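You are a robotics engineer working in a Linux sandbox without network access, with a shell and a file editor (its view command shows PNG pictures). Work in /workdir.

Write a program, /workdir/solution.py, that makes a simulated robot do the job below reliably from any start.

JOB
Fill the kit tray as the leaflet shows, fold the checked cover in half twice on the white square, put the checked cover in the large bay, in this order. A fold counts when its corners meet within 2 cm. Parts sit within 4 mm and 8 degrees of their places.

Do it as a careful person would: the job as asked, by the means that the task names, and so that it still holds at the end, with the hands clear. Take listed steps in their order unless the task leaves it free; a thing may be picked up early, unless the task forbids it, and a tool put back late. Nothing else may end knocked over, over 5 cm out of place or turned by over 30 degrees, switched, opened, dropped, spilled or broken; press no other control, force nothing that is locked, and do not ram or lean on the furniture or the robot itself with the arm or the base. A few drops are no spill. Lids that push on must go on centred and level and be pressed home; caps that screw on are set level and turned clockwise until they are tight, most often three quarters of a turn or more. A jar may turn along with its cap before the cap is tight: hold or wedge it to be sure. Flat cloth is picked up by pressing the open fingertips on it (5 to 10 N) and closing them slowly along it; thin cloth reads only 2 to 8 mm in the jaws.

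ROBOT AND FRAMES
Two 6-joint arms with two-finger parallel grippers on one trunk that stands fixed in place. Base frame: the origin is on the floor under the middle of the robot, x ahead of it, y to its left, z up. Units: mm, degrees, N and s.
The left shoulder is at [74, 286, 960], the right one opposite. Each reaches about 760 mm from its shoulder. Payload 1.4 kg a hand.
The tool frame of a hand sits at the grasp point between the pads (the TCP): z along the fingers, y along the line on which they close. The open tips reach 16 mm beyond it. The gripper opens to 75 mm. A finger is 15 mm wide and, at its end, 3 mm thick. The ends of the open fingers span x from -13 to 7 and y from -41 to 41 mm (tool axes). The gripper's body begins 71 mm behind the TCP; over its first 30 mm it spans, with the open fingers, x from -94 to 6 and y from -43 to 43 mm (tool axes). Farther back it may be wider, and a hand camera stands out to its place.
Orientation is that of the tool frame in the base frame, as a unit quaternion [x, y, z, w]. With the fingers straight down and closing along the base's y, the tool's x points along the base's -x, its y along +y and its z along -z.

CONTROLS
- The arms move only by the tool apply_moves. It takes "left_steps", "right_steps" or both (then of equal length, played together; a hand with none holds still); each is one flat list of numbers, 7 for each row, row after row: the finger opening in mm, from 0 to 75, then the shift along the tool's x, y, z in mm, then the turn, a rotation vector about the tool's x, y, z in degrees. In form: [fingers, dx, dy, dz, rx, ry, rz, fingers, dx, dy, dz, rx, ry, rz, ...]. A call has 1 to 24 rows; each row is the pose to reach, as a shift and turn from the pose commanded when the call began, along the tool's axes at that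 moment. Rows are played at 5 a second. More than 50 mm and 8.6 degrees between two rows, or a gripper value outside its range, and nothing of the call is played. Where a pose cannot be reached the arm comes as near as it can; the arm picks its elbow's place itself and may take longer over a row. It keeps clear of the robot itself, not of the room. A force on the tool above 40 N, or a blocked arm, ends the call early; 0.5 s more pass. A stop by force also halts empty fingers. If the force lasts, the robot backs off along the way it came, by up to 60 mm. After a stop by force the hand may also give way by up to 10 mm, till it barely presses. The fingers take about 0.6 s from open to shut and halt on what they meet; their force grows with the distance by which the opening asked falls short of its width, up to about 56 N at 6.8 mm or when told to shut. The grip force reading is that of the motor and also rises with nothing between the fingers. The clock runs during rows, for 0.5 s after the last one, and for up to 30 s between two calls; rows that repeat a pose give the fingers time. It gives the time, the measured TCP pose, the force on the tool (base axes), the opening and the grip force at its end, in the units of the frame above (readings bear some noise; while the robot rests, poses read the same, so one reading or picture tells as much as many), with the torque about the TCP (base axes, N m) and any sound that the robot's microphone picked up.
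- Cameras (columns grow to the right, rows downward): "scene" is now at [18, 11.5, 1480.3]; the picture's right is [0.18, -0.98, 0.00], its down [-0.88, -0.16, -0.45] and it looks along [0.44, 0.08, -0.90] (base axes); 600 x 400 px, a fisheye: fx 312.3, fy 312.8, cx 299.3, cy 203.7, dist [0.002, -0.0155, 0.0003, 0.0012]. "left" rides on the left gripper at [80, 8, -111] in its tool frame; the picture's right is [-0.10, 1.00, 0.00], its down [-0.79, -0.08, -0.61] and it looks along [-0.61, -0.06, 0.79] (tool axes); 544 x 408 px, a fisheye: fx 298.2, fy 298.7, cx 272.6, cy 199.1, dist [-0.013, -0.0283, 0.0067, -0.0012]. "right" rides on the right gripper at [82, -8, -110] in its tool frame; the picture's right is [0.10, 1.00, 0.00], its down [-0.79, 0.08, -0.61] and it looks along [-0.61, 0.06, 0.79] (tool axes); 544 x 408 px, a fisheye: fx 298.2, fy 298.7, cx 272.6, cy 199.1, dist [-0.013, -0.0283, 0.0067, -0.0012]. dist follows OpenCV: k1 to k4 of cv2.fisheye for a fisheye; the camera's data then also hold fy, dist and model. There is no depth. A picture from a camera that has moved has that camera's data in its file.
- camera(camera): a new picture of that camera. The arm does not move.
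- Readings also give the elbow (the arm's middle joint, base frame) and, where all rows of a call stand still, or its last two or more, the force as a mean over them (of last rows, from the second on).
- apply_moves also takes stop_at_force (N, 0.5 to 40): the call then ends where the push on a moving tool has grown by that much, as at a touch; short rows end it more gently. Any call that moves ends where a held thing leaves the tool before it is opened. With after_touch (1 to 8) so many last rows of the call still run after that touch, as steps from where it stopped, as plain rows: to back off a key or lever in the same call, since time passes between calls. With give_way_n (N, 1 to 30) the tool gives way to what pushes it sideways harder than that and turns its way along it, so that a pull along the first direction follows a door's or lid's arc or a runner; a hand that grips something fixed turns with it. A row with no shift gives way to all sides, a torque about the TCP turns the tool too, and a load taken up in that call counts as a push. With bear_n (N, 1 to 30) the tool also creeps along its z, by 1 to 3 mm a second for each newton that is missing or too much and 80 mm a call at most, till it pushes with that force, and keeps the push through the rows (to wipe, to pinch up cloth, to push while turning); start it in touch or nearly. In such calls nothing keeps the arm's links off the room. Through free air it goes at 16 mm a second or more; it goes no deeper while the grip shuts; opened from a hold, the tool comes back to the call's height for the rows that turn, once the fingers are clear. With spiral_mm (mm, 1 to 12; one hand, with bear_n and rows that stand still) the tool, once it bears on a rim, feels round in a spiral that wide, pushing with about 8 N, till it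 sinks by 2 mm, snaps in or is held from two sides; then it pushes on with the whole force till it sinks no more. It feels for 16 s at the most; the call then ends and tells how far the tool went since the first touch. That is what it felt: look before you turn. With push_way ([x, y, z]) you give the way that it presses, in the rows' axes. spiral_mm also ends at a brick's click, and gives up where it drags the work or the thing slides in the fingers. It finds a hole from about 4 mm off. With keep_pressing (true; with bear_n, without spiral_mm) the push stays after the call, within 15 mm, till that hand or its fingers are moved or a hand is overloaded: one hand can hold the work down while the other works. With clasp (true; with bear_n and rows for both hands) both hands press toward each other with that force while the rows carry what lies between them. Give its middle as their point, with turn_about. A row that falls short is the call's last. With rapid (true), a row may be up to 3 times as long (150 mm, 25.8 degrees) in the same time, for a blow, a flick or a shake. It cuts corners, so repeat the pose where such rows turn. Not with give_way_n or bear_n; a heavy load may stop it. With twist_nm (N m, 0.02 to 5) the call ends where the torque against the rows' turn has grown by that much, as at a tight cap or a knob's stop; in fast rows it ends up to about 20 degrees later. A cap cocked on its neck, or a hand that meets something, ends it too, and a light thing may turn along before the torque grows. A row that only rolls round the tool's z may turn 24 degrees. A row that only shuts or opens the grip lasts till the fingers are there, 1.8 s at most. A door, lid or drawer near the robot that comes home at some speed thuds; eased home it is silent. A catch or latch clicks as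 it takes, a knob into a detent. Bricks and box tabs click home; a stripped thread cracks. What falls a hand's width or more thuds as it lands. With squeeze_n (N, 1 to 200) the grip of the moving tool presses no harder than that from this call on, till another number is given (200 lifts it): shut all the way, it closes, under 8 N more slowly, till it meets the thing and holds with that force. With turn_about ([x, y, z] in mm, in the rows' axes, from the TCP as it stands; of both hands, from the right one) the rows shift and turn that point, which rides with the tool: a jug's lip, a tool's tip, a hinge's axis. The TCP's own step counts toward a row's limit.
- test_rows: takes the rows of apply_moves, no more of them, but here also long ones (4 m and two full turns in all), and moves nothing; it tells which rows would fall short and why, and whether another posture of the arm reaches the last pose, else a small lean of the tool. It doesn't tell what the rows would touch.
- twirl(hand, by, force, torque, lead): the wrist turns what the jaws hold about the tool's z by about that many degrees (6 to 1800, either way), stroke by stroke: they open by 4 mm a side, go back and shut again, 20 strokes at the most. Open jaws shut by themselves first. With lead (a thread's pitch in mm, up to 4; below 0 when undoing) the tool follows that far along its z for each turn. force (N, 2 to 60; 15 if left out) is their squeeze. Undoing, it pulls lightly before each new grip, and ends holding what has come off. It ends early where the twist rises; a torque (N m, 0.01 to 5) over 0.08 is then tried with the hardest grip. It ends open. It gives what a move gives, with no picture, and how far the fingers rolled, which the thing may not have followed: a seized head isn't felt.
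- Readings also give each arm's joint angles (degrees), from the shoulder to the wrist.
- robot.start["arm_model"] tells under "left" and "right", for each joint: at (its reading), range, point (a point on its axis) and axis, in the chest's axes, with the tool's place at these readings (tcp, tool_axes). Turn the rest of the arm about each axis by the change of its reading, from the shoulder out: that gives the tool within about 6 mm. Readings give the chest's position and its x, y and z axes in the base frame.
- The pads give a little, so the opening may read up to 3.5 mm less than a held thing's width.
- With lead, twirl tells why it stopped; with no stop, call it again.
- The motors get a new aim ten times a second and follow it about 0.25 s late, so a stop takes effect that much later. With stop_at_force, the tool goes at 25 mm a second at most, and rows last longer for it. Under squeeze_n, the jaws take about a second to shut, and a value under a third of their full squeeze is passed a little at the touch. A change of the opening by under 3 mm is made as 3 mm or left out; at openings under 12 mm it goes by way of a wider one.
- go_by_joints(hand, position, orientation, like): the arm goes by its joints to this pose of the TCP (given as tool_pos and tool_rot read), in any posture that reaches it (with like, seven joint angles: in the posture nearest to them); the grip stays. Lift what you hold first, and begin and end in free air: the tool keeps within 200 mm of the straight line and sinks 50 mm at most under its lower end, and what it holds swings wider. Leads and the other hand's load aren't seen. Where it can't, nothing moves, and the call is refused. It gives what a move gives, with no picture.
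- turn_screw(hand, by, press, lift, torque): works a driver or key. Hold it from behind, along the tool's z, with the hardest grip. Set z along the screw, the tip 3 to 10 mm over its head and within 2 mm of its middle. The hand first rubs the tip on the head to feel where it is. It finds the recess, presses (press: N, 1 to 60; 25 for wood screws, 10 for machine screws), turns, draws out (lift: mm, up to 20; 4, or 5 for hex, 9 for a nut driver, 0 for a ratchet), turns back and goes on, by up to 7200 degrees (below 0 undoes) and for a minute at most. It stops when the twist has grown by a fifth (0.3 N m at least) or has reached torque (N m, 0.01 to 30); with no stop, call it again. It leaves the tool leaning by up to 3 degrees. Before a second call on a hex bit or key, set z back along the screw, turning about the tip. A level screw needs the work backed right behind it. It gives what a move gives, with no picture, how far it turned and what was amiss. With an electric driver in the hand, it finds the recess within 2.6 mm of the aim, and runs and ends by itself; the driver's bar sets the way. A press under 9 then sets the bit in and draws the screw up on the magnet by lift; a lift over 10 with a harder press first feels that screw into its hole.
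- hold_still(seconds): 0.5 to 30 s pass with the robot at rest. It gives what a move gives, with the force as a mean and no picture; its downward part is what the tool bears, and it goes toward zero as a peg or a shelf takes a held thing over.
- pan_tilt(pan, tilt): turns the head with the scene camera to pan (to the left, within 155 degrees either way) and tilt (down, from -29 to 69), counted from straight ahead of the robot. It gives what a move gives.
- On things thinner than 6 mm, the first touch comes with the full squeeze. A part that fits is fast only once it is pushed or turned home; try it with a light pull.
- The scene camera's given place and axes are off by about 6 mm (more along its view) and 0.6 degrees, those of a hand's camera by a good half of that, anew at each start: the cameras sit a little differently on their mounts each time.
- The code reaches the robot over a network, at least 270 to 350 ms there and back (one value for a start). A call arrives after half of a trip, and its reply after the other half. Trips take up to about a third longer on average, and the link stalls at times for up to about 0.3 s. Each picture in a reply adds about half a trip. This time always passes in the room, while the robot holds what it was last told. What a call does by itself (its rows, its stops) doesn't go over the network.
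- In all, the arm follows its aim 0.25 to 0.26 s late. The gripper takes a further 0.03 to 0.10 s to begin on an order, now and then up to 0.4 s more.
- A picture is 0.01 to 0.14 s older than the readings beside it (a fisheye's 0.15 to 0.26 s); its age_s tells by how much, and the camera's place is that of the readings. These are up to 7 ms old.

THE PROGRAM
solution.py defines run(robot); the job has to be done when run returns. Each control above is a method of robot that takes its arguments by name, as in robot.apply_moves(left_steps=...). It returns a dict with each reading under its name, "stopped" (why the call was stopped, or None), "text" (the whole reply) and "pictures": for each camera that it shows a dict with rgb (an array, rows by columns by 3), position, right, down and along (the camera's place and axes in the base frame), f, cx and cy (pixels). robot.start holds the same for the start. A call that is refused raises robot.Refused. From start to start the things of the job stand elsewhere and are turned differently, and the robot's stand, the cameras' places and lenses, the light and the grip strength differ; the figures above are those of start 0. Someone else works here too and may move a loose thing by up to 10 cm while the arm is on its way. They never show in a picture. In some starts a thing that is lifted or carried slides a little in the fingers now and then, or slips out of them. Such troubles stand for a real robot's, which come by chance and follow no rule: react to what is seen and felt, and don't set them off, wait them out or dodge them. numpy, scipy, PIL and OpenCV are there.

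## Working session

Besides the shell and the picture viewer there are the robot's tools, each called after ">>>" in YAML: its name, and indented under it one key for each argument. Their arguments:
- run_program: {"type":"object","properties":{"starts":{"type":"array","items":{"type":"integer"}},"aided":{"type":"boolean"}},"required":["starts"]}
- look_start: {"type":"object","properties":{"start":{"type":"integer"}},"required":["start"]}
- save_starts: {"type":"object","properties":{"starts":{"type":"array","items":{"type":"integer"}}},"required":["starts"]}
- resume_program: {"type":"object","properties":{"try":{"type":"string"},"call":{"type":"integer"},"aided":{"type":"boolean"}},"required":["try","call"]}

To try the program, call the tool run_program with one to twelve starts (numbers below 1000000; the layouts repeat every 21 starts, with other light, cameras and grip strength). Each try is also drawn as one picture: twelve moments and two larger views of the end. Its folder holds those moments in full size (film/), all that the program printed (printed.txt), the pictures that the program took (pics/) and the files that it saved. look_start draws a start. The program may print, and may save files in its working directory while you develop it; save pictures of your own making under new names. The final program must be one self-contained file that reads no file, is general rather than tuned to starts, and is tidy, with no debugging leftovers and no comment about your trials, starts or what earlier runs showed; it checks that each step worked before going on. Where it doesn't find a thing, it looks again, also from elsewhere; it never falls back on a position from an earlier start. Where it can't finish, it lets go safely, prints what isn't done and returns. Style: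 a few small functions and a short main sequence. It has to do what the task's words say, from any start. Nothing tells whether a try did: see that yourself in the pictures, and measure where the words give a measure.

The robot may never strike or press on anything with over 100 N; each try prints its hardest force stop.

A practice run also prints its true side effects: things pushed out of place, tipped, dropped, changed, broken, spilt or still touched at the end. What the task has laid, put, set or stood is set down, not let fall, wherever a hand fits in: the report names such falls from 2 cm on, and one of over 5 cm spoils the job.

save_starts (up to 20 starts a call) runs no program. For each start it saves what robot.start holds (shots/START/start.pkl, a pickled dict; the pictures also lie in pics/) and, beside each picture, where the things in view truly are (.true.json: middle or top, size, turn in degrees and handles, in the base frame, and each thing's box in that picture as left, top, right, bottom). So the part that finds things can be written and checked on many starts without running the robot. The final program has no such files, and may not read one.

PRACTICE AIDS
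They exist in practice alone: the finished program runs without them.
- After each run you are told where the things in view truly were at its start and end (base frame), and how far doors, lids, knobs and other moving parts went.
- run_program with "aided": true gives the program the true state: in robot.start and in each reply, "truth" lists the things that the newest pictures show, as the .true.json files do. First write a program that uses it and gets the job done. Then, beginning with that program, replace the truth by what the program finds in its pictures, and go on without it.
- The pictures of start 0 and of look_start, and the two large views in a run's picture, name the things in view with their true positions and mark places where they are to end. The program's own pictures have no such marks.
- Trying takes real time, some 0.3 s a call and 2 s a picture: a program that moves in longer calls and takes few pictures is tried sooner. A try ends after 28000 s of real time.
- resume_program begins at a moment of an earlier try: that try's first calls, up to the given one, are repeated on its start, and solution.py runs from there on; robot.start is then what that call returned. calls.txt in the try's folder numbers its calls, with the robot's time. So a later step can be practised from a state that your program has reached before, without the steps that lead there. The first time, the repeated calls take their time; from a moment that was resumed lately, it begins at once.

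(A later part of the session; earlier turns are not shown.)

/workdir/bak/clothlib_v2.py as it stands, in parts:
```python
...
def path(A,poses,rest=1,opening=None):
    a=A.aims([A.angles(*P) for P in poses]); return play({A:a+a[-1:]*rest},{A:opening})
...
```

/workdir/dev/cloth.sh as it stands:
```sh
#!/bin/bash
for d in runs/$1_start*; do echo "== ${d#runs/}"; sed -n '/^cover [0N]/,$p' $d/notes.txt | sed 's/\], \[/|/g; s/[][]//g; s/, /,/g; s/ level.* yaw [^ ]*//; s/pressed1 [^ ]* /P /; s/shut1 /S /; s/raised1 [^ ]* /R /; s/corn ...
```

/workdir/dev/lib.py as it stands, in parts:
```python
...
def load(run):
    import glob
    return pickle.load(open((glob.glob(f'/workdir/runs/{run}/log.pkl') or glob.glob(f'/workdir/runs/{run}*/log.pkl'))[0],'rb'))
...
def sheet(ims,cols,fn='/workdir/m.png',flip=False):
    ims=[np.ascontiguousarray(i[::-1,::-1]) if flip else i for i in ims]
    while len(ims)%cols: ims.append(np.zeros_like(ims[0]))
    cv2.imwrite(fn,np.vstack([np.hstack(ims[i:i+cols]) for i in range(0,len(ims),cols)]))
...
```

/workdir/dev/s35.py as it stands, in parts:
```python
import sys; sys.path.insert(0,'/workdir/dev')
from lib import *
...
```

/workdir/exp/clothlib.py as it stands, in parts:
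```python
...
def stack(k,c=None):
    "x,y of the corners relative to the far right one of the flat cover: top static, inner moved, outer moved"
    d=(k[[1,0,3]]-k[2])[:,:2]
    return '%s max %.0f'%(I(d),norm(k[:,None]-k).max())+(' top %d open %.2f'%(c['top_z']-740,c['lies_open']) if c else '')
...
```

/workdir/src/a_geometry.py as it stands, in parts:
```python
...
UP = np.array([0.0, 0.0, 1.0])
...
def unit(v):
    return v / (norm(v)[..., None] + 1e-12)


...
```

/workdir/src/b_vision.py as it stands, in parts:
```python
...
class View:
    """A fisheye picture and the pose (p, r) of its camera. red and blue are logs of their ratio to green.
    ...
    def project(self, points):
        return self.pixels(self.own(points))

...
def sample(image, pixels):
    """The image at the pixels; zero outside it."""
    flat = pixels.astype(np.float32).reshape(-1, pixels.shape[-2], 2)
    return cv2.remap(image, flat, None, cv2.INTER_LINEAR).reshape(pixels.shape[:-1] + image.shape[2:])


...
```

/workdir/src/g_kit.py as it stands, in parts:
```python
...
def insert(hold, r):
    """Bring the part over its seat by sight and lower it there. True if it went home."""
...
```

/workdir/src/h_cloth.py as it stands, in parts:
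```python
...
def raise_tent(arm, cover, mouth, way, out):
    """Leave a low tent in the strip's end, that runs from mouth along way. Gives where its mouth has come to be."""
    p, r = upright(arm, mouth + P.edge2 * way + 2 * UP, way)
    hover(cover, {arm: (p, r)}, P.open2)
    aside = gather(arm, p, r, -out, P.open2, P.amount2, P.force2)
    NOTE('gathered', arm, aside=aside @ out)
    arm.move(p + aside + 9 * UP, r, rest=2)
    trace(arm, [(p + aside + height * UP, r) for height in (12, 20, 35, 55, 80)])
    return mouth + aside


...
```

>>> run_program:
  starts: [18,11,0,4,6,12,20,9,7,3,8,5]
  aided: true

```text
start 18: the program crashed; ended at 292 s after 124 calls; force stops 0; side effects: none; picture: runs/164_start18/film.png
truly, at the start (base frame, mm): thread spool middle [492.0, -81.0, 768.0], turned -149.0 degrees; thread spool middle [416.0, -393.0, 768.0], turned -9.0 degrees; braid reel middle [519.0, -397.0, 760.0], turned 139.0 degrees; needle tube middle [565.0, -177.0, 769.0], turned -17.0 degrees; button tin middle [507.0, -241.0, 760.0], turned -75.0 degrees; pincushion middle [735.0, -129.0, 763.0], turned -29.0 degrees; checked cover middle [409.0, 201.0, 741.0], its own corners [[212.0, 303.0, 741.0], [304.0, 16.0, 742.0], [595.0, 102.0, 741.0], [503.0, 390.0, 741.0]], 100% lying open; white square top [385.0, 190.0, 740.0], turned -90.0 degrees; large bay top [325.0, -240.0, 745.0], turned -90.0 degrees; kit tray middle [325.0, -175.0, 758.0], turned -90.0 degrees
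truly, at the end (base frame, mm): thread spool middle [492.0, -81.0, 768.0], turned -149.0 degrees; thread spool middle [416.0, -393.0, 768.0], turned -9.0 degrees; braid reel middle [519.0, -397.0, 760.0], turned 139.0 degrees; needle tube middle [565.0, -177.0, 769.0], turned -17.0 degrees; button tin middle [507.0, -241.0, 760.0], turned -75.0 degrees; pincushion middle [735.0, -129.0, 763.0], turned -29.0 degrees; checked cover middle [409.0, 201.0, 741.0], its own corners [[212.0, 303.0, 741.0], [304.0, 16.0, 742.0], [595.0, 102.0, 741.0], [503.0, 390.0, 741.0]], 100% lying open; white square top [385.0, 190.0, 740.0], turned -90.0 degrees; large bay top [325.0, -240.0, 745.0], turned -90.0 degrees; fabric roll middle [405.0, 955.0, 775.0], turned -90.0 degrees
Looking again: the pincushion is not where it was.
Looking again: the pincushion is out of reach.
Looking again: the pincushion is out of reach.
Looking again: the pincushion is not where it was.
Traceback (most recent call last):
  File "solution.py", line 2215, in run
    if P.topple: topple_test(bench,P.topple)
                 ~~~~~~~~~~~^^^^^^^^^^^^^^^^
  File "solution.py", line 2190, in topple_test
    keep_trying(step,7,'not seated'); print('\n=> seated',name)
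    ~~~~~~~~~~~^^^^^^^^^^^^^^^^^^^^^
  File "solution.py", line 1912, in keep_trying
    if step(count):
       ~~~~^^^^^^^
  File "solution.py", line 2189, in step
    transfer(bench,part)
    ~~~~~~~~^^^^^^^^^^^^
  File "solution.py", line 1384, in transfer
    if approach(arm, part, here):
       ~~~~~~~~^^^^^^^^^^^^^^^^^
  File "solution.py", line 1269, in approach
    arm.travel(arm.angles(*grasp_pose(part, foot + HOVER * UP - r[:, 2] * [80, 80, 0], r, up)), opening=opening, rest=3)
    ~~~~~~~~~~^^^^^^^^^^^^^^^^^^^^^^^^^^^^^^^^^^^^^^^^^^^^^^^^^^^^^^^^^^^^^^^^^^^^^^^^^^^^^^^^^^^^^^^^^^^^^^^^^^^^^^^^^^
  File "solution.py", line 978, in travel
    self.follow(max(ways, key=lambda way: way[0])[1], rest=rest, **options)
    ~~~~~~~~~~~^^^^^^^^^^^^^^^^^^^^^^^^^^^^^^^^^^^^^^^^^^^^^^^^^^^^^^^^^^^^
  File "solution.py", line 893, in follow
    play({self: aims + aims[-1:] * rest}, {self: opening}, **options)
    ~~~~^^^^^^^^^^^^^^^^^^^^^^^^^^^^^^^^^^^^^^^^^^^^^^^^^^^^^^^^^^^^^
  File "solution.py", line 1030, in play
    reply = arms[0].robot.apply_moves(**steps, **options)
  File "solution.py", line 2010, in call
    s.n+=1; r=f(**kw); t=r.get('text','')
              ~^^^^^^
Refused: row 1 steps farther than a row can; nothing moved

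start 11: the program ran to its end; ended at 434 s after 208 calls; force stops 0; side effects: none; picture: runs/164_start11/film.png
truly, at the start (base frame, mm): thread spool middle [639.0, -196.0, 768.0], turned -92.0 degrees; thread spool middle [519.0, -168.0, 768.0], turned -80.0 degrees; braid reel middle [403.0, -370.0, 760.0], turned -168.0 degrees; needle tube middle [503.0, -116.0, 769.0], turned -117.0 degrees; button tin middle [443.0, -10.0, 760.0], turned -112.0 degrees; pincushion middle [660.0, -106.0, 763.0], turned -57.0 degrees; checked cover middle [349.0, 286.0, 741.0], its own corners [[173.0, 421.0, 741.0], [214.0, 121.0, 742.0], [514.0, 158.0, 745.0], [475.0, 454.0, 741.0]], 100% lying open; white square top [335.0, 240.0, 740.0], turned -90.0 degrees; large bay top [275.0, -190.0, 745.0], turned -90.0 degrees; kit tray middle [275.0, -125.0, 758.0], turned -90.0 degrees; leaflet middle [597.0, 212.0, 873.0], turned -90.0 degrees
truly, at the end (base frame, mm): thread spool middle [639.0, -196.0, 768.0], turned -92.0 degrees; thread spool middle [519.0, -168.0, 768.0], turned -80.0 degrees; braid reel middle [403.0, -370.0, 760.0], turned -168.0 degrees; needle tube middle [503.0, -116.0, 769.0], turned -117.0 degrees; button tin middle [443.0, -10.0, 760.0], turned -112.0 degrees; pincushion middle [660.0, -106.0, 763.0], turned -57.0 degrees; checked cover middle [267.0, -199.0, 757.0], its own corners [[341.0, -255.0, 751.0], [345.0, -255.0, 746.0], [348.0, -258.0, 747.0], [340.0, -259.0, 749.0]], 22% lying open; white square top [335.0, 240.0, 740.0], turned -90.0 degrees; large bay top [275.0, -190.0, 745.0], turned -90.0 degrees
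=> [[-3, 3], [-7, 3], [-8, -1]] max 9 top 56 open 0.22 in bay [[43, 78, 5], [-92, 30, 19], [-22, -91, 28], [73, -68, 2]]

start 0: the program ran to its end; ended at 338 s after 160 calls; force stops 0; side effects: none; picture: runs/164_start0/film.png
truly, at the start (base frame, mm): thread spool middle [560.0, -173.0, 768.0], turned -54.0 degrees; thread spool middle [661.0, -327.0, 768.0], turned 97.0 degrees; braid reel middle [413.0, -484.0, 760.0], turned 20.0 degrees; needle tube middle [553.0, -472.0, 769.0], turned 164.0 degrees; button tin middle [705.0, -253.0, 760.0], turned 84.0 degrees; pincushion middle [580.0, -78.0, 763.0], turned 54.0 degrees; checked cover middle [456.0, 142.0, 741.0], its own corners [[339.0, 331.0, 741.0], [270.0, 37.0, 742.0], [564.0, -39.0, 741.0], [633.0, 256.0, 741.0]], 100% lying open; white square top [435.0, 140.0, 740.0], turned -90.0 degrees; large bay top [375.0, -290.0, 745.0], turned -90.0 degrees; kit tray middle [375.0, -225.0, 758.0], turned -90.0 degrees
truly, at the end (base frame, mm): thread spool middle [560.0, -173.0, 768.0], turned -54.0 degrees; thread spool middle [661.0, -327.0, 768.0], turned 97.0 degrees; braid reel middle [413.0, -484.0, 760.0], turned 20.0 degrees; needle tube middle [553.0, -472.0, 769.0], turned 164.0 degrees; button tin middle [705.0, -253.0, 760.0], turned 84.0 degrees; pincushion middle [580.0, -78.0, 763.0], turned 54.0 degrees; checked cover middle [357.0, 161.0, 746.0], its own corners [[429.0, 95.0, 746.0], [422.0, 91.0, 741.0], [429.0, 90.0, 742.0], [429.0, 87.0, 744.0]], 27% lying open; white square top [435.0, 140.0, 740.0], turned -90.0 degrees; large bay top [375.0, -290.0, 745.0], turned -90.0 degrees; fabric roll middle [380.0, 905.0, 775.0], turned -90.0 degrees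; fabric roll middle [455.0, 905.0, 775.0], turned -90.0 degrees

start 4: the program ran to its end; ended at 380 s after 176 calls; force stops 0; side effects: none; picture: runs/164_start4/film.png
truly, at the start (base frame, mm): thread spool middle [523.0, -292.0, 768.0], turned -153.0 degrees; thread spool middle [686.0, 64.0, 768.0], turned -165.0 degrees; braid reel middle [451.0, -308.0, 760.0], turned -159.0 degrees; needle tube middle [566.0, 32.0, 769.0], turned 108.0 degrees; button tin middle [634.0, -149.0, 760.0], turned -76.0 degrees; pincushion middle [674.0, -22.0, 763.0], turned -1.0 degrees; checked cover middle [513.0, 308.0, 741.0], its own corners [[335.0, 440.0, 741.0], [380.0, 141.0, 742.0], [681.0, 181.0, 741.0], [636.0, 480.0, 741.0]], 100% lying open; white square top [485.0, 290.0, 740.0], turned -90.0 degrees; large bay top [425.0, -140.0, 745.0], turned -90.0 degrees; kit tray middle [425.0, -75.0, 758.0], turned -90.0 degrees
truly, at the end (base frame, mm): thread spool middle [523.0, -292.0, 768.0], turned -153.0 degrees; thread spool middle [686.0, 64.0, 768.0], turned -165.0 degrees; braid reel middle [451.0, -308.0, 760.0], turned -159.0 degrees; needle tube middle [566.0, 32.0, 769.0], turned 108.0 degrees; button tin middle [634.0, -149.0, 760.0], turned -76.0 degrees; pincushion middle [674.0, -22.0, 763.0], turned -1.0 degrees; checked cover middle [381.0, 313.0, 746.0], its own corners [[438.0, 251.0, 761.0], [454.0, 249.0, 741.0], [459.0, 241.0, 742.0], [452.0, 239.0, 744.0]], 28% lying open; white square top [485.0, 290.0, 740.0], turned -90.0 degrees; large bay top [425.0, -140.0, 745.0], turned -90.0 degrees

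start 6: the program ran to its end; ended at 331 s after 161 calls; force stops 0; side effects: none; picture: runs/164_start6/film.png
truly, at the start (base frame, mm): thread spool middle [559.0, -211.0, 768.0], turned 42.0 degrees; thread spool middle [596.0, -299.0, 768.0], turned 110.0 degrees; braid reel middle [437.0, -420.0, 760.0], turned 155.0 degrees; needle tube middle [599.0, -129.0, 769.0], turned -178.0 degrees; button tin middle [521.0, -84.0, 760.0], turned 73.0 degrees; pincushion middle [697.0, -375.0, 763.0], turned 1.0 degrees; checked cover middle [417.0, 197.0, 741.0], its own corners [[264.0, 358.0, 741.0], [257.0, 56.0, 742.0], [560.0, 42.0, 741.0], [568.0, 345.0, 741.0]], 100% lying open; white square top [435.0, 190.0, 740.0], turned -90.0 degrees; large bay top [375.0, -240.0, 745.0], turned -90.0 degrees; kit tray middle [375.0, -175.0, 758.0], turned -90.0 degrees
truly, at the end (base frame, mm): thread spool middle [559.0, -211.0, 768.0], turned 42.0 degrees; thread spool middle [596.0, -299.0, 768.0], turned 110.0 degrees; braid reel middle [437.0, -420.0, 760.0], turned 155.0 degrees; needle tube middle [599.0, -129.0, 769.0], turned -178.0 degrees; button tin middle [521.0, -84.0, 760.0], turned 73.0 degrees; pincushion middle [697.0, -375.0, 763.0], turned 1.0 degrees; checked cover middle [354.0, 216.0, 746.0], its own corners [[424.0, 151.0, 746.0], [427.0, 150.0, 741.0], [431.0, 152.0, 742.0], [423.0, 138.0, 742.0]], 27% lying open; white square top [435.0, 190.0, 740.0], turned -90.0 degrees; large bay top [375.0, -240.0, 745.0], turned -90.0 degrees; fabric roll middle [380.0, 955.0, 775.0], turned -90.0 degrees

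start 12: the program ran to its end; ended at 420 s after 210 calls; force stops 0; side effects: none; picture: runs/164_start12/film.png
truly, at the start (base frame, mm): thread spool middle [482.0, -73.0, 768.0], turned -90.0 degrees; thread spool middle [503.0, -225.0, 768.0], turned 7.0 degrees; braid reel middle [632.0, -142.0, 760.0], turned -75.0 degrees; needle tube middle [544.0, -22.0, 769.0], turned -77.0 degrees; button tin middle [561.0, 100.0, 760.0], turned -158.0 degrees; pincushion middle [397.0, -339.0, 763.0], turned 174.0 degrees; checked cover middle [375.0, 312.0, 741.0], its own corners [[264.0, 503.0, 741.0], [188.0, 211.0, 742.0], [480.0, 128.0, 741.0], [556.0, 421.0, 741.0]], 100% lying open; white square top [385.0, 290.0, 740.0], turned -90.0 degrees; large bay top [325.0, -140.0, 745.0], turned -90.0 degrees; kit tray middle [325.0, -75.0, 758.0], turned -90.0 degrees; leaflet middle [739.0, 141.0, 873.0], turned -89.0 degrees
truly, at the end (base frame, mm): thread spool middle [482.0, -73.0, 768.0], turned -90.0 degrees; thread spool middle [503.0, -225.0, 768.0], turned 7.0 degrees; braid reel middle [632.0, -142.0, 760.0], turned -75.0 degrees; needle tube middle [544.0, -22.0, 769.0], turned -77.0 degrees; button tin middle [561.0, 100.0, 760.0], turned -158.0 degrees; pincushion middle [397.0, -339.0, 763.0], turned 174.0 degrees; checked cover middle [365.0, 323.0, 746.0], its own corners [[493.0, 371.0, 741.0], [424.0, 242.0, 741.0], [433.0, 253.0, 742.0], [428.0, 228.0, 741.0]], 35% lying open; white square top [385.0, 290.0, 740.0], turned -90.0 degrees; large bay top [325.0, -140.0, 745.0], turned -90.0 degrees
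Looking again: the end of the cover is not in the hand.
STOPPED the cover does not lie folded twice

start 20: the program ran to its end; ended at 401 s after 199 calls; force stops 0; side effects: none; picture: runs/164_start20/film.png
truly, at the start (base frame, mm): thread spool middle [633.0, -254.0, 768.0], turned -29.0 degrees; thread spool middle [613.0, -181.0, 768.0], turned -176.0 degrees; braid reel middle [485.0, -112.0, 760.0], turned 71.0 degrees; needle tube middle [660.0, -362.0, 769.0], turned -1.0 degrees; button tin middle [476.0, -4.0, 760.0], turned -13.0 degrees; pincushion middle [508.0, -343.0, 763.0], turned -29.0 degrees; checked cover middle [426.0, 193.0, 741.0], its own corners [[277.0, 357.0, 741.0], [263.0, 55.0, 742.0], [566.0, 35.0, 741.0], [580.0, 337.0, 741.0]], 100% lying open; white square top [385.0, 190.0, 740.0], turned -90.0 degrees; large bay top [325.0, -240.0, 745.0], turned -90.0 degrees; kit tray middle [325.0, -175.0, 758.0], turned -90.0 degrees; leaflet middle [725.0, 111.0, 873.0], turned -83.0 degrees
truly, at the end (base frame, mm): thread spool middle [633.0, -254.0, 768.0], turned -29.0 degrees; thread spool middle [613.0, -181.0, 768.0], turned -176.0 degrees; braid reel middle [485.0, -112.0, 760.0], turned 71.0 degrees; needle tube middle [660.0, -362.0, 769.0], turned -1.0 degrees; button tin middle [476.0, -4.0, 760.0], turned -13.0 degrees; pincushion middle [508.0, -343.0, 763.0], turned -29.0 degrees; checked cover middle [352.0, 202.0, 746.0], its own corners [[430.0, 138.0, 741.0], [424.0, 141.0, 741.0], [431.0, 145.0, 742.0], [419.0, 123.0, 741.0]], 27% lying open; white square top [385.0, 190.0, 740.0], turned -90.0 degrees; large bay top [325.0, -240.0, 745.0], turned -90.0 degrees; fabric roll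 middle [330.0, 955.0, 775.0], turned -90.0 degrees; fabric roll middle [405.0, 955.0, 775.0], turned -90.0 degrees
Looking again: the end of the cover is not in the hand.

start 9: the program ran to its end; ended at 387 s after 198 calls; force stops 0; side effects: none; picture: runs/164_start9/film.png
truly, at the start (base frame, mm): thread spool middle [698.0, -395.0, 768.0], turned 22.0 degrees; thread spool middle [553.0, -143.0, 768.0], turned -168.0 degrees; braid reel middle [395.0, -449.0, 760.0], turned -39.0 degrees; needle tube middle [520.0, -239.0, 769.0], turned -92.0 degrees; button tin middle [634.0, 46.0, 760.0], turned 123.0 degrees; pincushion middle [612.0, -322.0, 763.0], turned -173.0 degrees; checked cover middle [429.0, 167.0, 741.0], its own corners [[261.0, 311.0, 741.0], [285.0, 10.0, 742.0], [588.0, 28.0, 741.0], [564.0, 330.0, 741.0]], 100% lying open; white square top [435.0, 140.0, 740.0], turned -90.0 degrees; large bay top [375.0, -290.0, 745.0], turned -90.0 degrees; kit tray middle [375.0, -225.0, 758.0], turned -90.0 degrees
truly, at the end (base frame, mm): thread spool middle [698.0, -395.0, 768.0], turned 22.0 degrees; thread spool middle [553.0, -143.0, 768.0], turned -168.0 degrees; braid reel middle [395.0, -449.0, 760.0], turned -39.0 degrees; needle tube middle [520.0, -239.0, 769.0], turned -92.0 degrees; button tin middle [634.0, 46.0, 760.0], turned 123.0 degrees; pincushion middle [612.0, -322.0, 763.0], turned -173.0 degrees; checked cover middle [377.0, 159.0, 745.0], its own corners [[450.0, 93.0, 745.0], [439.0, 83.0, 741.0], [444.0, 84.0, 742.0], [447.0, 83.0, 744.0]], 27% lying open; white square top [435.0, 140.0, 740.0], turned -90.0 degrees; large bay top [375.0, -290.0, 745.0], turned -90.0 degrees;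 fabric roll middle [380.0, 905.0, 775.0], turned -90.0 degrees; fabric roll middle [455.0, 905.0, 775.0], turned -90.0 degrees; fabric roll middle [380.0, 980.0, 775.0], turned -90.0 degrees
Looking again: the end of the cover is not in the hand.

start 7: the program ran to its end; ended at 341 s after 161 calls; force stops 0; side effects: none; picture: runs/164_start7/film.png
truly, at the start (base frame, mm): thread spool middle [545.0, -240.0, 768.0], turned 30.0 degrees; thread spool middle [466.0, -67.0, 768.0], turned -92.0 degrees; braid reel middle [522.0, -318.0, 760.0], turned -162.0 degrees; needle tube middle [520.0, -160.0, 769.0], turned -40.0 degrees; button tin middle [519.0, 18.0, 760.0], turned -72.0 degrees; pincushion middle [534.0, -73.0, 763.0], turned 84.0 degrees; checked cover middle [419.0, 254.0, 741.0], its own corners [[271.0, 419.0, 741.0], [255.0, 118.0, 742.0], [557.0, 95.0, 741.0], [574.0, 397.0, 741.0]], 100% lying open; white square top [385.0, 240.0, 740.0], turned -90.0 degrees; large bay top [325.0, -190.0, 745.0], turned -90.0 degrees; kit tray middle [325.0, -125.0, 758.0], turned -90.0 degrees
truly, at the end (base frame, mm): thread spool middle [545.0, -240.0, 768.0], turned 30.0 degrees; thread spool middle [466.0, -67.0, 768.0], turned -92.0 degrees; braid reel middle [522.0, -318.0, 760.0], turned -162.0 degrees; needle tube middle [520.0, -160.0, 769.0], turned -40.0 degrees; button tin middle [519.0, 18.0, 760.0], turned -72.0 degrees; pincushion middle [534.0, -73.0, 763.0], turned 84.0 degrees; checked cover middle [363.0, 263.0, 746.0], its own corners [[429.0, 198.0, 763.0], [438.0, 205.0, 741.0], [441.0, 203.0, 743.0], [430.0, 191.0, 759.0]], 26% lying open; white square top [385.0, 240.0, 740.0], turned -90.0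 degrees; large bay top [325.0, -190.0, 745.0], turned -90.0 degrees

start 3: the program ran to its end; ended at 368 s after 177 calls; force stops 0; side effects: none; picture: runs/164_start3/film.png
truly, at the start (base frame, mm): thread spool middle [481.0, -314.0, 768.0], turned 117.0 degrees; thread spool middle [351.0, -341.0, 768.0], turned -93.0 degrees; braid reel middle [497.0, -222.0, 760.0], turned -147.0 degrees; needle tube middle [494.0, 17.0, 769.0], turned -82.0 degrees; button tin middle [566.0, -44.0, 760.0], turned 125.0 degrees; pincushion middle [588.0, -196.0, 763.0], turned -35.0 degrees; checked cover middle [403.0, 288.0, 741.0], its own corners [[196.0, 367.0, 741.0], [320.0, 92.0, 742.0], [599.0, 211.0, 741.0], [475.0, 487.0, 741.0]], 100% lying open; white square top [385.0, 240.0, 740.0], turned -90.0 degrees; large bay top [325.0, -190.0, 745.0], turned -90.0 degrees; kit tray middle [325.0, -125.0, 758.0], turned -90.0 degrees; leaflet middle [727.0, 176.0, 873.0], turned -88.0 degrees
truly, at the end (base frame, mm): thread spool middle [481.0, -314.0, 768.0], turned 117.0 degrees; thread spool middle [351.0, -341.0, 768.0], turned -93.0 degrees; braid reel middle [497.0, -222.0, 760.0], turned -147.0 degrees; needle tube middle [494.0, 17.0, 769.0], turned -82.0 degrees; button tin middle [566.0, -44.0, 760.0], turned 125.0 degrees; pincushion middle [588.0, -196.0, 763.0], turned -35.0 degrees; checked cover middle [365.0, 264.0, 746.0], its own corners [[442.0, 196.0, 745.0], [436.0, 199.0, 741.0], [441.0, 197.0, 742.0], [440.0, 195.0, 743.0]], 27% lying open; white square top [385.0, 240.0, 740.0], turned -90.0 degrees; large bay top [325.0, -190.0, 745.0], turned -90.0 degrees

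start 8: the program ran to its end; ended at 345 s after 166 calls; force stops 0; side effects: none; picture: runs/164_start8/film.png
truly, at the start (base frame, mm): thread spool middle [484.0, -156.0, 768.0], turned 32.0 degrees; thread spool middle [568.0, -281.0, 768.0], turned 65.0 degrees; braid reel middle [417.0, -347.0, 760.0], turned -97.0 degrees; needle tube middle [513.0, -307.0, 769.0], turned -75.0 degrees; button tin middle [575.0, -174.0, 760.0], turned 42.0 degrees; pincushion middle [527.0, -58.0, 763.0], turned -119.0 degrees; checked cover middle [415.0, 238.0, 741.0], its own corners [[231.0, 361.0, 741.0], [291.0, 65.0, 742.0], [589.0, 120.0, 741.0], [529.0, 416.0, 741.0]], 100% lying open; white square top [385.0, 240.0, 740.0], turned -90.0 degrees; large bay top [325.0, -190.0, 745.0], turned -90.0 degrees; kit tray middle [325.0, -125.0, 758.0], turned -90.0 degrees; leaflet middle [715.0, 182.0, 873.0], turned -88.0 degrees
truly, at the end (base frame, mm): thread spool middle [484.0, -156.0, 768.0], turned 32.0 degrees; thread spool middle [568.0, -281.0, 768.0], turned 65.0 degrees; braid reel middle [417.0, -347.0, 760.0], turned -97.0 degrees; needle tube middle [513.0, -307.0, 769.0], turned -75.0 degrees; button tin middle [575.0, -174.0, 760.0], turned 42.0 degrees; pincushion middle [527.0, -58.0, 763.0], turned -119.0 degrees; checked cover middle [360.0, 261.0, 746.0], its own corners [[434.0, 199.0, 745.0], [428.0, 193.0, 741.0], [436.0, 196.0, 741.0], [430.0, 181.0, 741.0]], 27% lying open; white square top [385.0, 240.0, 740.0], turned -90.0 degrees; large bay top [325.0, -190.0, 745.0], turned -90.0 degrees

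start 5: the program ran to its end; ended at 324 s after 158 calls; force stops 0; side effects: none; picture: runs/164_start5/film.png
truly, at the start (base frame, mm): thread spool middle [564.0, -360.0, 768.0], turned 134.0 degrees; thread spool middle [559.0, -236.0, 768.0], turned -39.0 degrees; braid reel middle [644.0, -432.0, 760.0], turned 81.0 degrees; needle tube middle [513.0, -106.0, 769.0], turned -49.0 degrees; button tin middle [588.0, -77.0, 760.0], turned 104.0 degrees; pincushion middle [765.0, -247.0, 763.0], turned 34.0 degrees; checked cover middle [454.0, 188.0, 741.0], its own corners [[263.0, 300.0, 741.0], [340.0, 8.0, 742.0], [635.0, 80.0, 741.0], [557.0, 372.0, 741.0]], 100% lying open; white square top [435.0, 140.0, 740.0], turned -90.0 degrees; large bay top [375.0, -290.0, 745.0], turned -90.0 degrees; kit tray middle [375.0, -225.0, 758.0], turned -90.0 degrees
truly, at the end (base frame, mm): thread spool middle [564.0, -360.0, 768.0], turned 134.0 degrees; thread spool middle [559.0, -236.0, 768.0], turned -39.0 degrees; braid reel middle [644.0, -432.0, 760.0], turned 81.0 degrees; needle tube middle [513.0, -106.0, 769.0], turned -49.0 degrees; button tin middle [588.0, -77.0, 760.0], turned 104.0 degrees; pincushion middle [765.0, -247.0, 763.0], turned 34.0 degrees; checked cover middle [364.0, 163.0, 747.0], its own corners [[421.0, 81.0, 744.0], [431.0, 95.0, 741.0], [436.0, 93.0, 742.0], [429.0, 81.0, 742.0]], 27% lying open; white square top [435.0, 140.0, 740.0], turned -90.0 degrees; large bay top [375.0, -290.0, 745.0], turned -90.0 degrees; fabric roll middle [380.0, 905.0, 775.0], turned -90.0 degrees; fabric roll middle [455.0, 905.0, 775.0], turned -90.0 degrees
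```

```bash
cd /workdir; for d in runs/164_start*; do echo "== ${d#runs/} $(head -1 $d/notes.txt | cut -c1-60)"; sed -n '/^cover 1/,$p' $d/notes.txt | sed 's/\], \[/|/g; s/[]]\[/|/g; s/[][]//g; s/, /,/g; s/strip@[0-9]*//; s/corner err [^ ]* //; s/ in bay.*//; s/gap [0-9]* //g; s/ open 0...//' | grep -v '^calls\|^ *folded@\|^$' | cut -c1-260; done; cat runs/164_start18/notes.txt | cut -c1-420
cat > dev/s36.py <<'EOF'
import sys; sys.path.insert(0,'/workdir/dev')
from lib import *
ims=[]
for rn in sys.argv[1].split(','):
  L=load(rn); n=0
  for i,l in enumerate(L):
    if l.get('what')=='gathered': n+=1
    if l.get('what')=='tent2': kw=l['kw']
    if l.get('what') in('gathered','pre2','slid2','shut2') and n<=int(sys.argv[2]):
      v=View(l['pic']); v.p,v.r=l['campose']; p,r=l['pose']
      c=kw['mouth']+8*UP if l['what']!='gathered' else p+15*r[:,2]
      z=unit(c-v.p); x=unit(np.cross(z,UP)); y=np.cross(z,x); g=np.stack(np.meshgrid(np.arange(-48,48,.34),np.arange(-26,26,.34)),-1)
      im=sample(v.rgb,v.project(c+g[...,:1]*x+g[...,1:]*y))[...,::-1]; im=np.ascontiguousarray(np.clip(im*1.2,0,255).astype(np.uint8))
      if l['what'] in('gathered','shut2'): cv2.putText(im,rn[9:]+' w%.1f'%l['width'],(3,14),0,.5,(0,0,255),1)
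      ims.append(im)
sheet(ims,7)
EOF
python3 dev/s36.py 164_start9,164_start5,164_start6,164_start7,164_start12,164_start8,164_start11,164_start0,164_start4,164_start20,164_start3 1
```

```text
== 164_start0 {'centre': 1, 'open2': 66.0, 'amount2': 28.0, 'edge2': 11, '
cover 1 154,306 0.90 -78,23 2,5|-6,4  gathered -12 w37 mouth room 5.5 aside 4 ahead 2 -8,2,1|-1,1,1|8,1,1|14,2,1shut2 2.5 bare 0.00 0.00 under 0.00 span 8 over k-tip 57,-10,0|60,-19,-2|63,-15,-12 
cover 2 152,160 0.87 -73,22 -7,1|0,5|0,-3 max 9 top 36 
== 164_start11 {'centre': 0, 'open2': 66.0, 'amount2': 28.0, 'edge2': 11, '
cover 1 152,311 0.88 -37,20 1,7|-2,5  gathered -13 w37 mouth room 5.0 aside 3 ahead 6 -8,1,1|-2,1,1|4,1,1|13,1,1shut2 2.8 bare 0.00 0.08 under 0.00 span 8 over k-tip 57,-17,12|62,-15,-2|70,-12,-11 
cover 2 155,160 0.87 -34,28 -2,6|-9,-7|-5,-2 max 15 top 33 
pinch off 0.3 w 2.4 -4,5|-6,-7|-6,-3 max 13 low3 -4,4|-6,-7|-5,-4 max 12 bare 0.00 -0.03 w 2.4 along 74,34 peek3 -4,4|-5,-5|-5,-2 max 10 bare 0.00 -0.04 k2-tip 46,-14,6 held3 -5,2|-6,0|-5,1 max 13 shut3 4.0 hang3 2,-3|-10,2|-8,1 max 14 tilt3 13 laid3 -4,-3|-8,
=> -3,3|-7,3|-8,-1 max 9 top 56
== 164_start12 {'centre': 0, 'open2': 66.0, 'amount2': 28.0, 'edge2': 11, '
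cover 1 152,308 0.91 -17,24 3,5|-3,4  gathered -13 w37 mouth room 8.0 aside 4 ahead 6 -10,1,1|-5,2,1|2,2,2|11,2,1shut2 1.9 bare 0.22 -0.09 Looking again: the end of the cover is not in the hand.
cover 1 151,304 0.90 -22,27 5,3|-4,2  gathered -14 w37 mouth room 7.5 aside 4 ahead 2 -11,0,1|-6,1,1|1,2,1|10,3,0shut2 1.9 bare 0.19 0.00 under 0.50 span 8 over k-tip 126,124,-12|61,-20,-5|66,5,-11 
cover None 201,210 0.64 0,46 
cover None 201,210 0.64 0,46 
cover None 202,210 0.64 0,46 
cover None 201,210 0.65 0,46 
cover None 201,210 0.64 0,46 
STOPPED the cover does not lie folded twice
== 164_start18 {'centre': 1, 'stop': 'two', 'topple': 'pincushion', 'topple
== 164_start20 {'centre': 1, 'open2': 66.0, 'amount2': 28.0, 'edge2': 11, '
cover 1 148,306 0.88 -23,23 5,3|-6,2  gathered -12 w37 mouth room 3.5 aside 3 ahead -0 -10,3,0|-2,2,1|2,2,0|12,3,0shut2 1.5 bare 0.50 -0.18 Looking again: the end of the cover is not in the hand.
cover 1 152,300 0.87 -26,25 8,3|-5,1  gathered -10 w39 mouth room 5.5 aside -1 ahead -5 -8,3,0|-3,3,1|4,3,0|13,4,1shut2 2.7 bare 0.00 0.04 under 0.00 span 8 over k-tip 64,-5,17|42,-7,23|73,0,-11 
cover 2 152,160 0.86 -30,16 -7,-4|-1,-7|-12,-22 max 25 top 29 
== 164_start3 {'centre': 1, 'open2': 66.0, 'amount2': 28.0, 'edge2': 11, '
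cover 1 148,303 0.88 -17,23 6,3|-5,2  gathered -15 w37 mouth room 6.5 aside 4 ahead 1 -5,0,1|0,1,1|5,2,1|14,1,1shut2 2.4 bare 0.00 0.08 under 0.00 span 8 over k-tip 61,-16,11|61,-17,-2|64,-16,-11 
cover 2 150,155 0.88 -14,26 -5,2|1,-1|-1,-2 max 8 top 31 
== 164_start4 {'centre': 1, 'open2': 66.0, 'amount2': 28.0, 'edge2': 11, '
cover 1 154,306 0.87 -108,34 -11,11|-4,10  gathered -13 w37 mouth room 5.5 aside 18 ahead 2 -10,1,1|-5,0,1|3,0,1|15,2,1shut2 3.4 bare 0.00 0.08 under 0.00 span 8 over k-tip 24,3,6|36,-18,11|46,-22,-11 
cover 2 155,162 0.84 -98,23 -5,8|-21,10|-7,-2 max 30 top 30 
== 164_start5 {'centre': 0, 'stop': 'two'}
cover 1 151,308 0.91 -72,16 -2,5|-4,4  gathered -14 w28 mouth room 5.0 aside 14 ahead -1 -9,4,1|-2,3,1|6,3,1|14,4,1shut2 2.9 bare 0.00 -0.02 under 0.00 span 8 over k-tip 47,-20,14|55,-24,3|65,-14,-13 
cover 2 155,159 0.87 -69,22 -5,2|-15,-12|-7,-12 max 19 top 36 
== 164_start6 {'centre': 1, 'stop': 'two'}
cover 1 148,308 0.90 -76,23 2,5|-2,4  gathered -13 w28 mouth room 3.5 aside 6 ahead 3 -8,1,1|-2,1,1|4,1,1|13,2,1shut2 1.9 bare 0.00 0.03 under 0.00 span 8 over k-tip 51,-5,-7|49,-17,-3|59,-4,-13 
cover 2 152,159 0.87 -78,27 -4,-2|-7,-1|-8,-14 max 16 top 38 
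== 164_start7 {'centre': 1, 'stop': 'two'}
cover 1 147,309 0.89 -22,29 2,4|-3,3  gathered -13 w27 mouth room 5.5 aside 17 ahead 2 -6,2,1|-3,1,1|0,1,1|11,2,1shut2 3.3 bare 0.00 0.04 under 0.11 span 8 over k-tip 27,14,9|20,5,15|50,-10,-10 
cover 2 151,157 0.88 -17,26 -3,2|-12,-5|-11,-12 max 25 top 27 
== 164_start8 {'centre': 0, 'open2': 66.0, 'amount2': 28.0, 'edge2': 11, '
cover 1 148,308 0.88 -20,22 3,4|-6,3  gathered -13 w37 mouth room 5.5 aside 1 ahead -2 -9,2,0|-4,2,0|2,2,0|11,2,0shut2 1.9 bare 0.00 -0.02 under 0.22 span 8 over k-tip 68,-4,-8|61,-24,-7|70,-9,-11 
cover 2 157,160 0.84 -24,25 -8,-3|-2,3|-6,-15 max 19 top 33 
== 164_start9 {'centre': 0, 'stop': 'two'}
cover 1 149,308 0.89 -68,20 3,3|-4,3  gathered -10 w29 mouth room 4.5 aside 19 ahead -3 -6,0,0|-2,2,0|3,3,0|12,3,0shut2 1.6 bare 0.42 -0.09 Looking again: the end of the cover is not in the hand.
cover 1 150,302 0.90 -70,22 2,3|-5,2  gathered -11 w29 mouth room 5.5 aside 9 ahead -7 -8,5,1|-3,5,1|2,5,0|14,5,0shut2 2.5 bare 0.00 0.01 under 0.00 span 8 over k-tip 48,-20,10|58,-26,3|59,-27,-14 
cover 2 150,154 0.92 -56,20 -5,-1|6,9|3,-1 max 15 top 26 
{'centre': 1, 'stop': 'two', 'topple': 'pincushion', 'topple2': 0}

 [ready@57]
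survey [728, -134, 740] 0.0 0.0 1.0 [('pincushion', [728, -133, 763])] 
pincushion cost 16.1 r [60, 30, 90]
pincushion cost 22.2 r [60, 0, 90] spot pincushion 0.38
pincushion cost 12.8 r [58, 0, 90] spot pincushion 0.38
pincushion cost 23.1 r [60, 0, 90] spot pincushion 0.37## 69 transfer>take>move>follow>play stopped in row 6 (right hand): the arm was blocked; the commanded pose is now the measured []
 close 0.32 40 [0, 4, 3] close 0.00 0 [0, 0, 0]Looking again: the pincushion is not where it was.
## 84 look>park>travel>follow>play stopped in row 24 (right hand): the arm was blocked; the commanded pose is now the measure []
 spot needle tube 0.00 spot braid reel 0.09 spot button tin 0.36
survey [728, -134, 740] 0.0 0.0 1.0 [('pincushion', [728, -133, 763])] 
pincushion cost 14.7 r [60, 10, 90]
pincushion cost 19.5 r [60, 10, 90] spot pincushion 0.37
pincushion cost 12.6 r [58, 10, 90]
pincushion cost infLooking again: the pincushion is out of reach.

survey [728, -134, 740] 0.0 0.0 1.0 [('pincushion', [728, -133, 763])] 
pincushion cost 16.1 r [60, 30, 90]
pincushion cost infLooking again: the pincushion is out of reach.

survey [728, -134, 740] 0.0 0.0 1.0 [('pincushion', [728, -133, 763])] 
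pincushion cost 16.1 r [60, 30, 90]## 104 transfer>take>move>follow>play stopped in row 7 (right hand): the arm was blocked; the commanded pose is now the measured []
## 105 transfer>take>move>follow>play stopped in row 5 (right hand): the arm was blocked; the commanded pose is now the measured []
## 108 transfer>take>shift>nudge>play stopped in row 24 (right hand): the arm was blocked; the commanded pose is now the measure []
## 109 transfer>take>steer>nudge>play stopped in row 5 (right hand): the arm was blocked; the commanded pose is now the measured []
 close 0.50 118 [16, 3, 0]## 114 transfer>take>steer>nudge>play stopped in row 9 (right hand): the arm was blocked (hand on something outside); the comman []
## 115 transfer>take>steer>nudge>play stopped in row 5 (right hand): the arm was blocked; the commanded pose is now the measured []
## 116 transfer>take>steer>nudge>play stopped in row 6 (right hand): the arm was blocked (hand on something outside); the comman []
 close 0.00 0 [0, 0, 0]Looking again: the pincushion is not where it was.
## 118 survey>look>park>travel>reset_aim stopped (right hand): the arm was blocked; the commanded pose is now the measured one []

survey [728, -134, 740] 0.0 0.0 1.0 [('pincushion', [728, -133, 763])] 
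pincushion cost 16.1 r [60, 30, 90]## 122 transfer>approach>travel>follow>play  ['far as the arm can: row 1 (row 1: joint 4 at its end (1 is at the shoulder); short by 15.0 mm and 4.0 degrees)']
```

View /workdir/m.png

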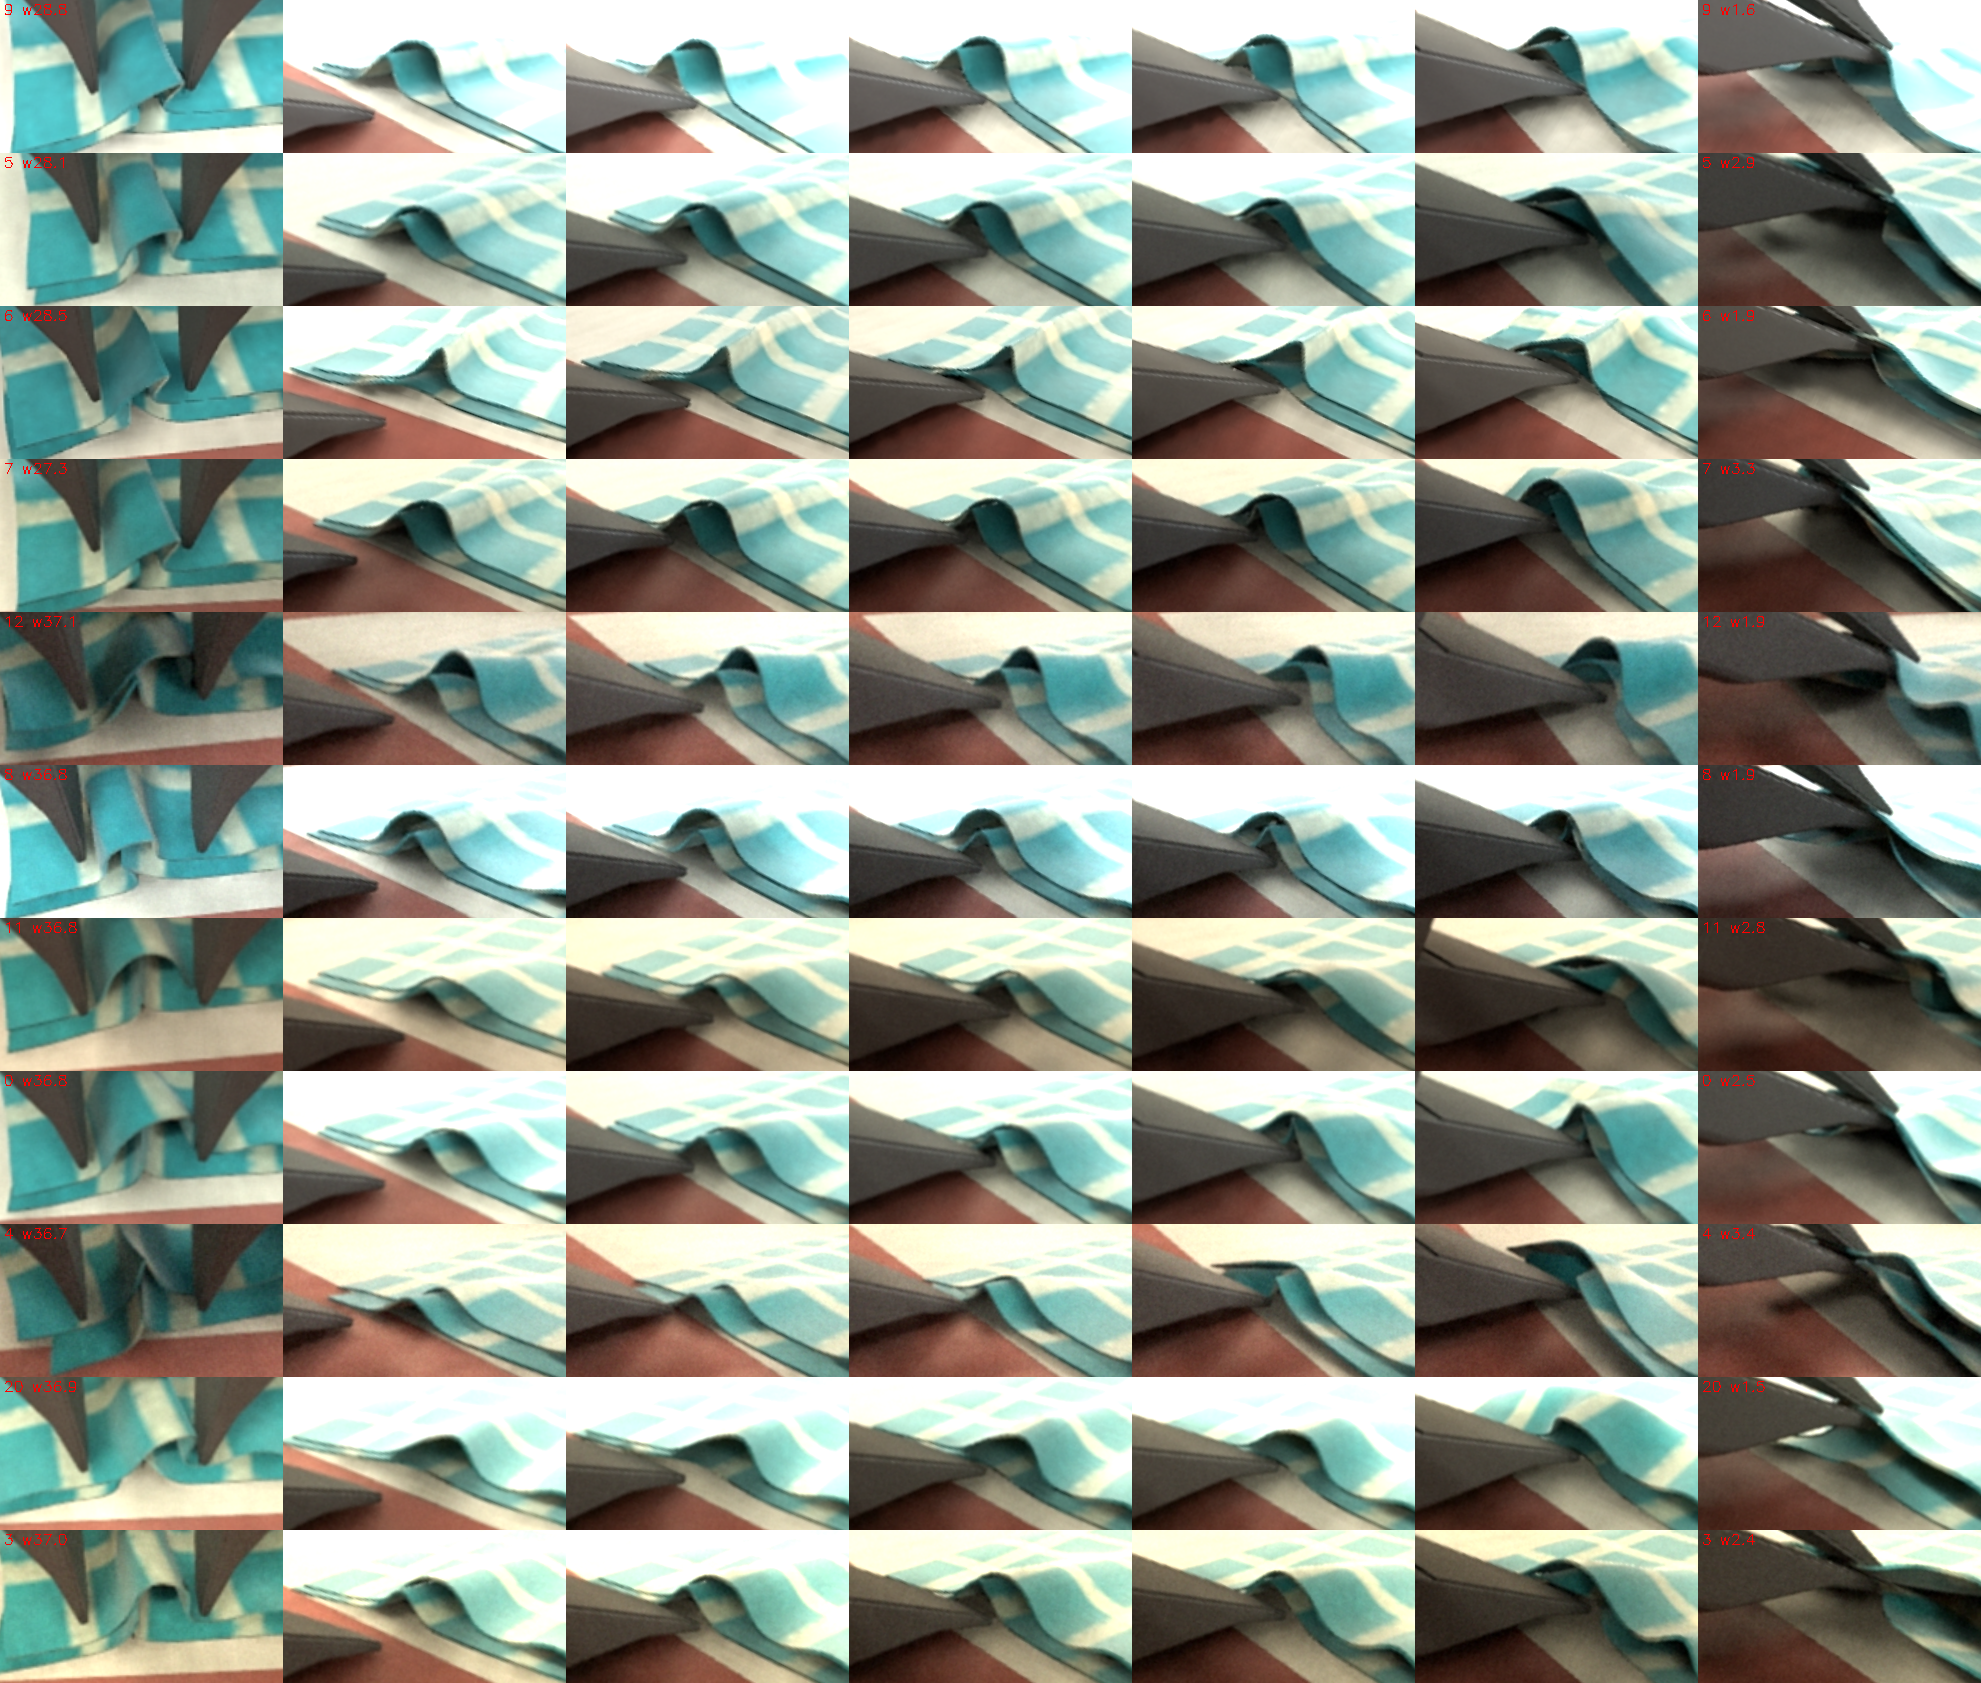

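```bash
cd /workdir; cat > dev/s37.py <<'EOF'
import sys; sys.path.insert(0,'/workdir/dev')
from lib import *
ims=[]
for rn in sys.argv[1].split(','):
  rn,want=rn.split(':'); L=load(rn); n=0
  for i,l in enumerate(L):
    if l.get('what')=='gathered': n+=1; j=0
    if l.get('what')=='tent2': kw=l['kw']
    if l.get('what') in('slid2','shut2') and n==int(want):
      j+=1
      if j==1: continue
      v=View(l['pic']); v.p,v.r=l['campose']; p,r=l['pose']
      c=kw['mouth']+8*UP+[0,-6,0]
      z=unit(c-v.p); x=unit(np.cross(z,UP)); y=np.cross(z,x); g=np.stack(np.meshgrid(np.arange(-36,32,.14),np.arange(-20,18,.14)),-1)
      im=sample(v.rgb,v.project(c+g[...,:1]*x+g[...,1:]*y))[...,::-1]; im=np.ascontiguousarray(np.clip(255*(im/255)**.65,0,255).astype(np.uint8))
      if l['what'] in('gathered','shut2'): cv2.putText(im,rn[9:]+' w%.1f'%l['width'],(3,14),0,.5,(0,0,255),1)
      ims.append(im)
sheet(ims,4)
EOF
python3 dev/s37.py 164_start12:1,164_start12:2,164_start20:1,164_start8:1,164_start3:1
```

```text
(no output)
```

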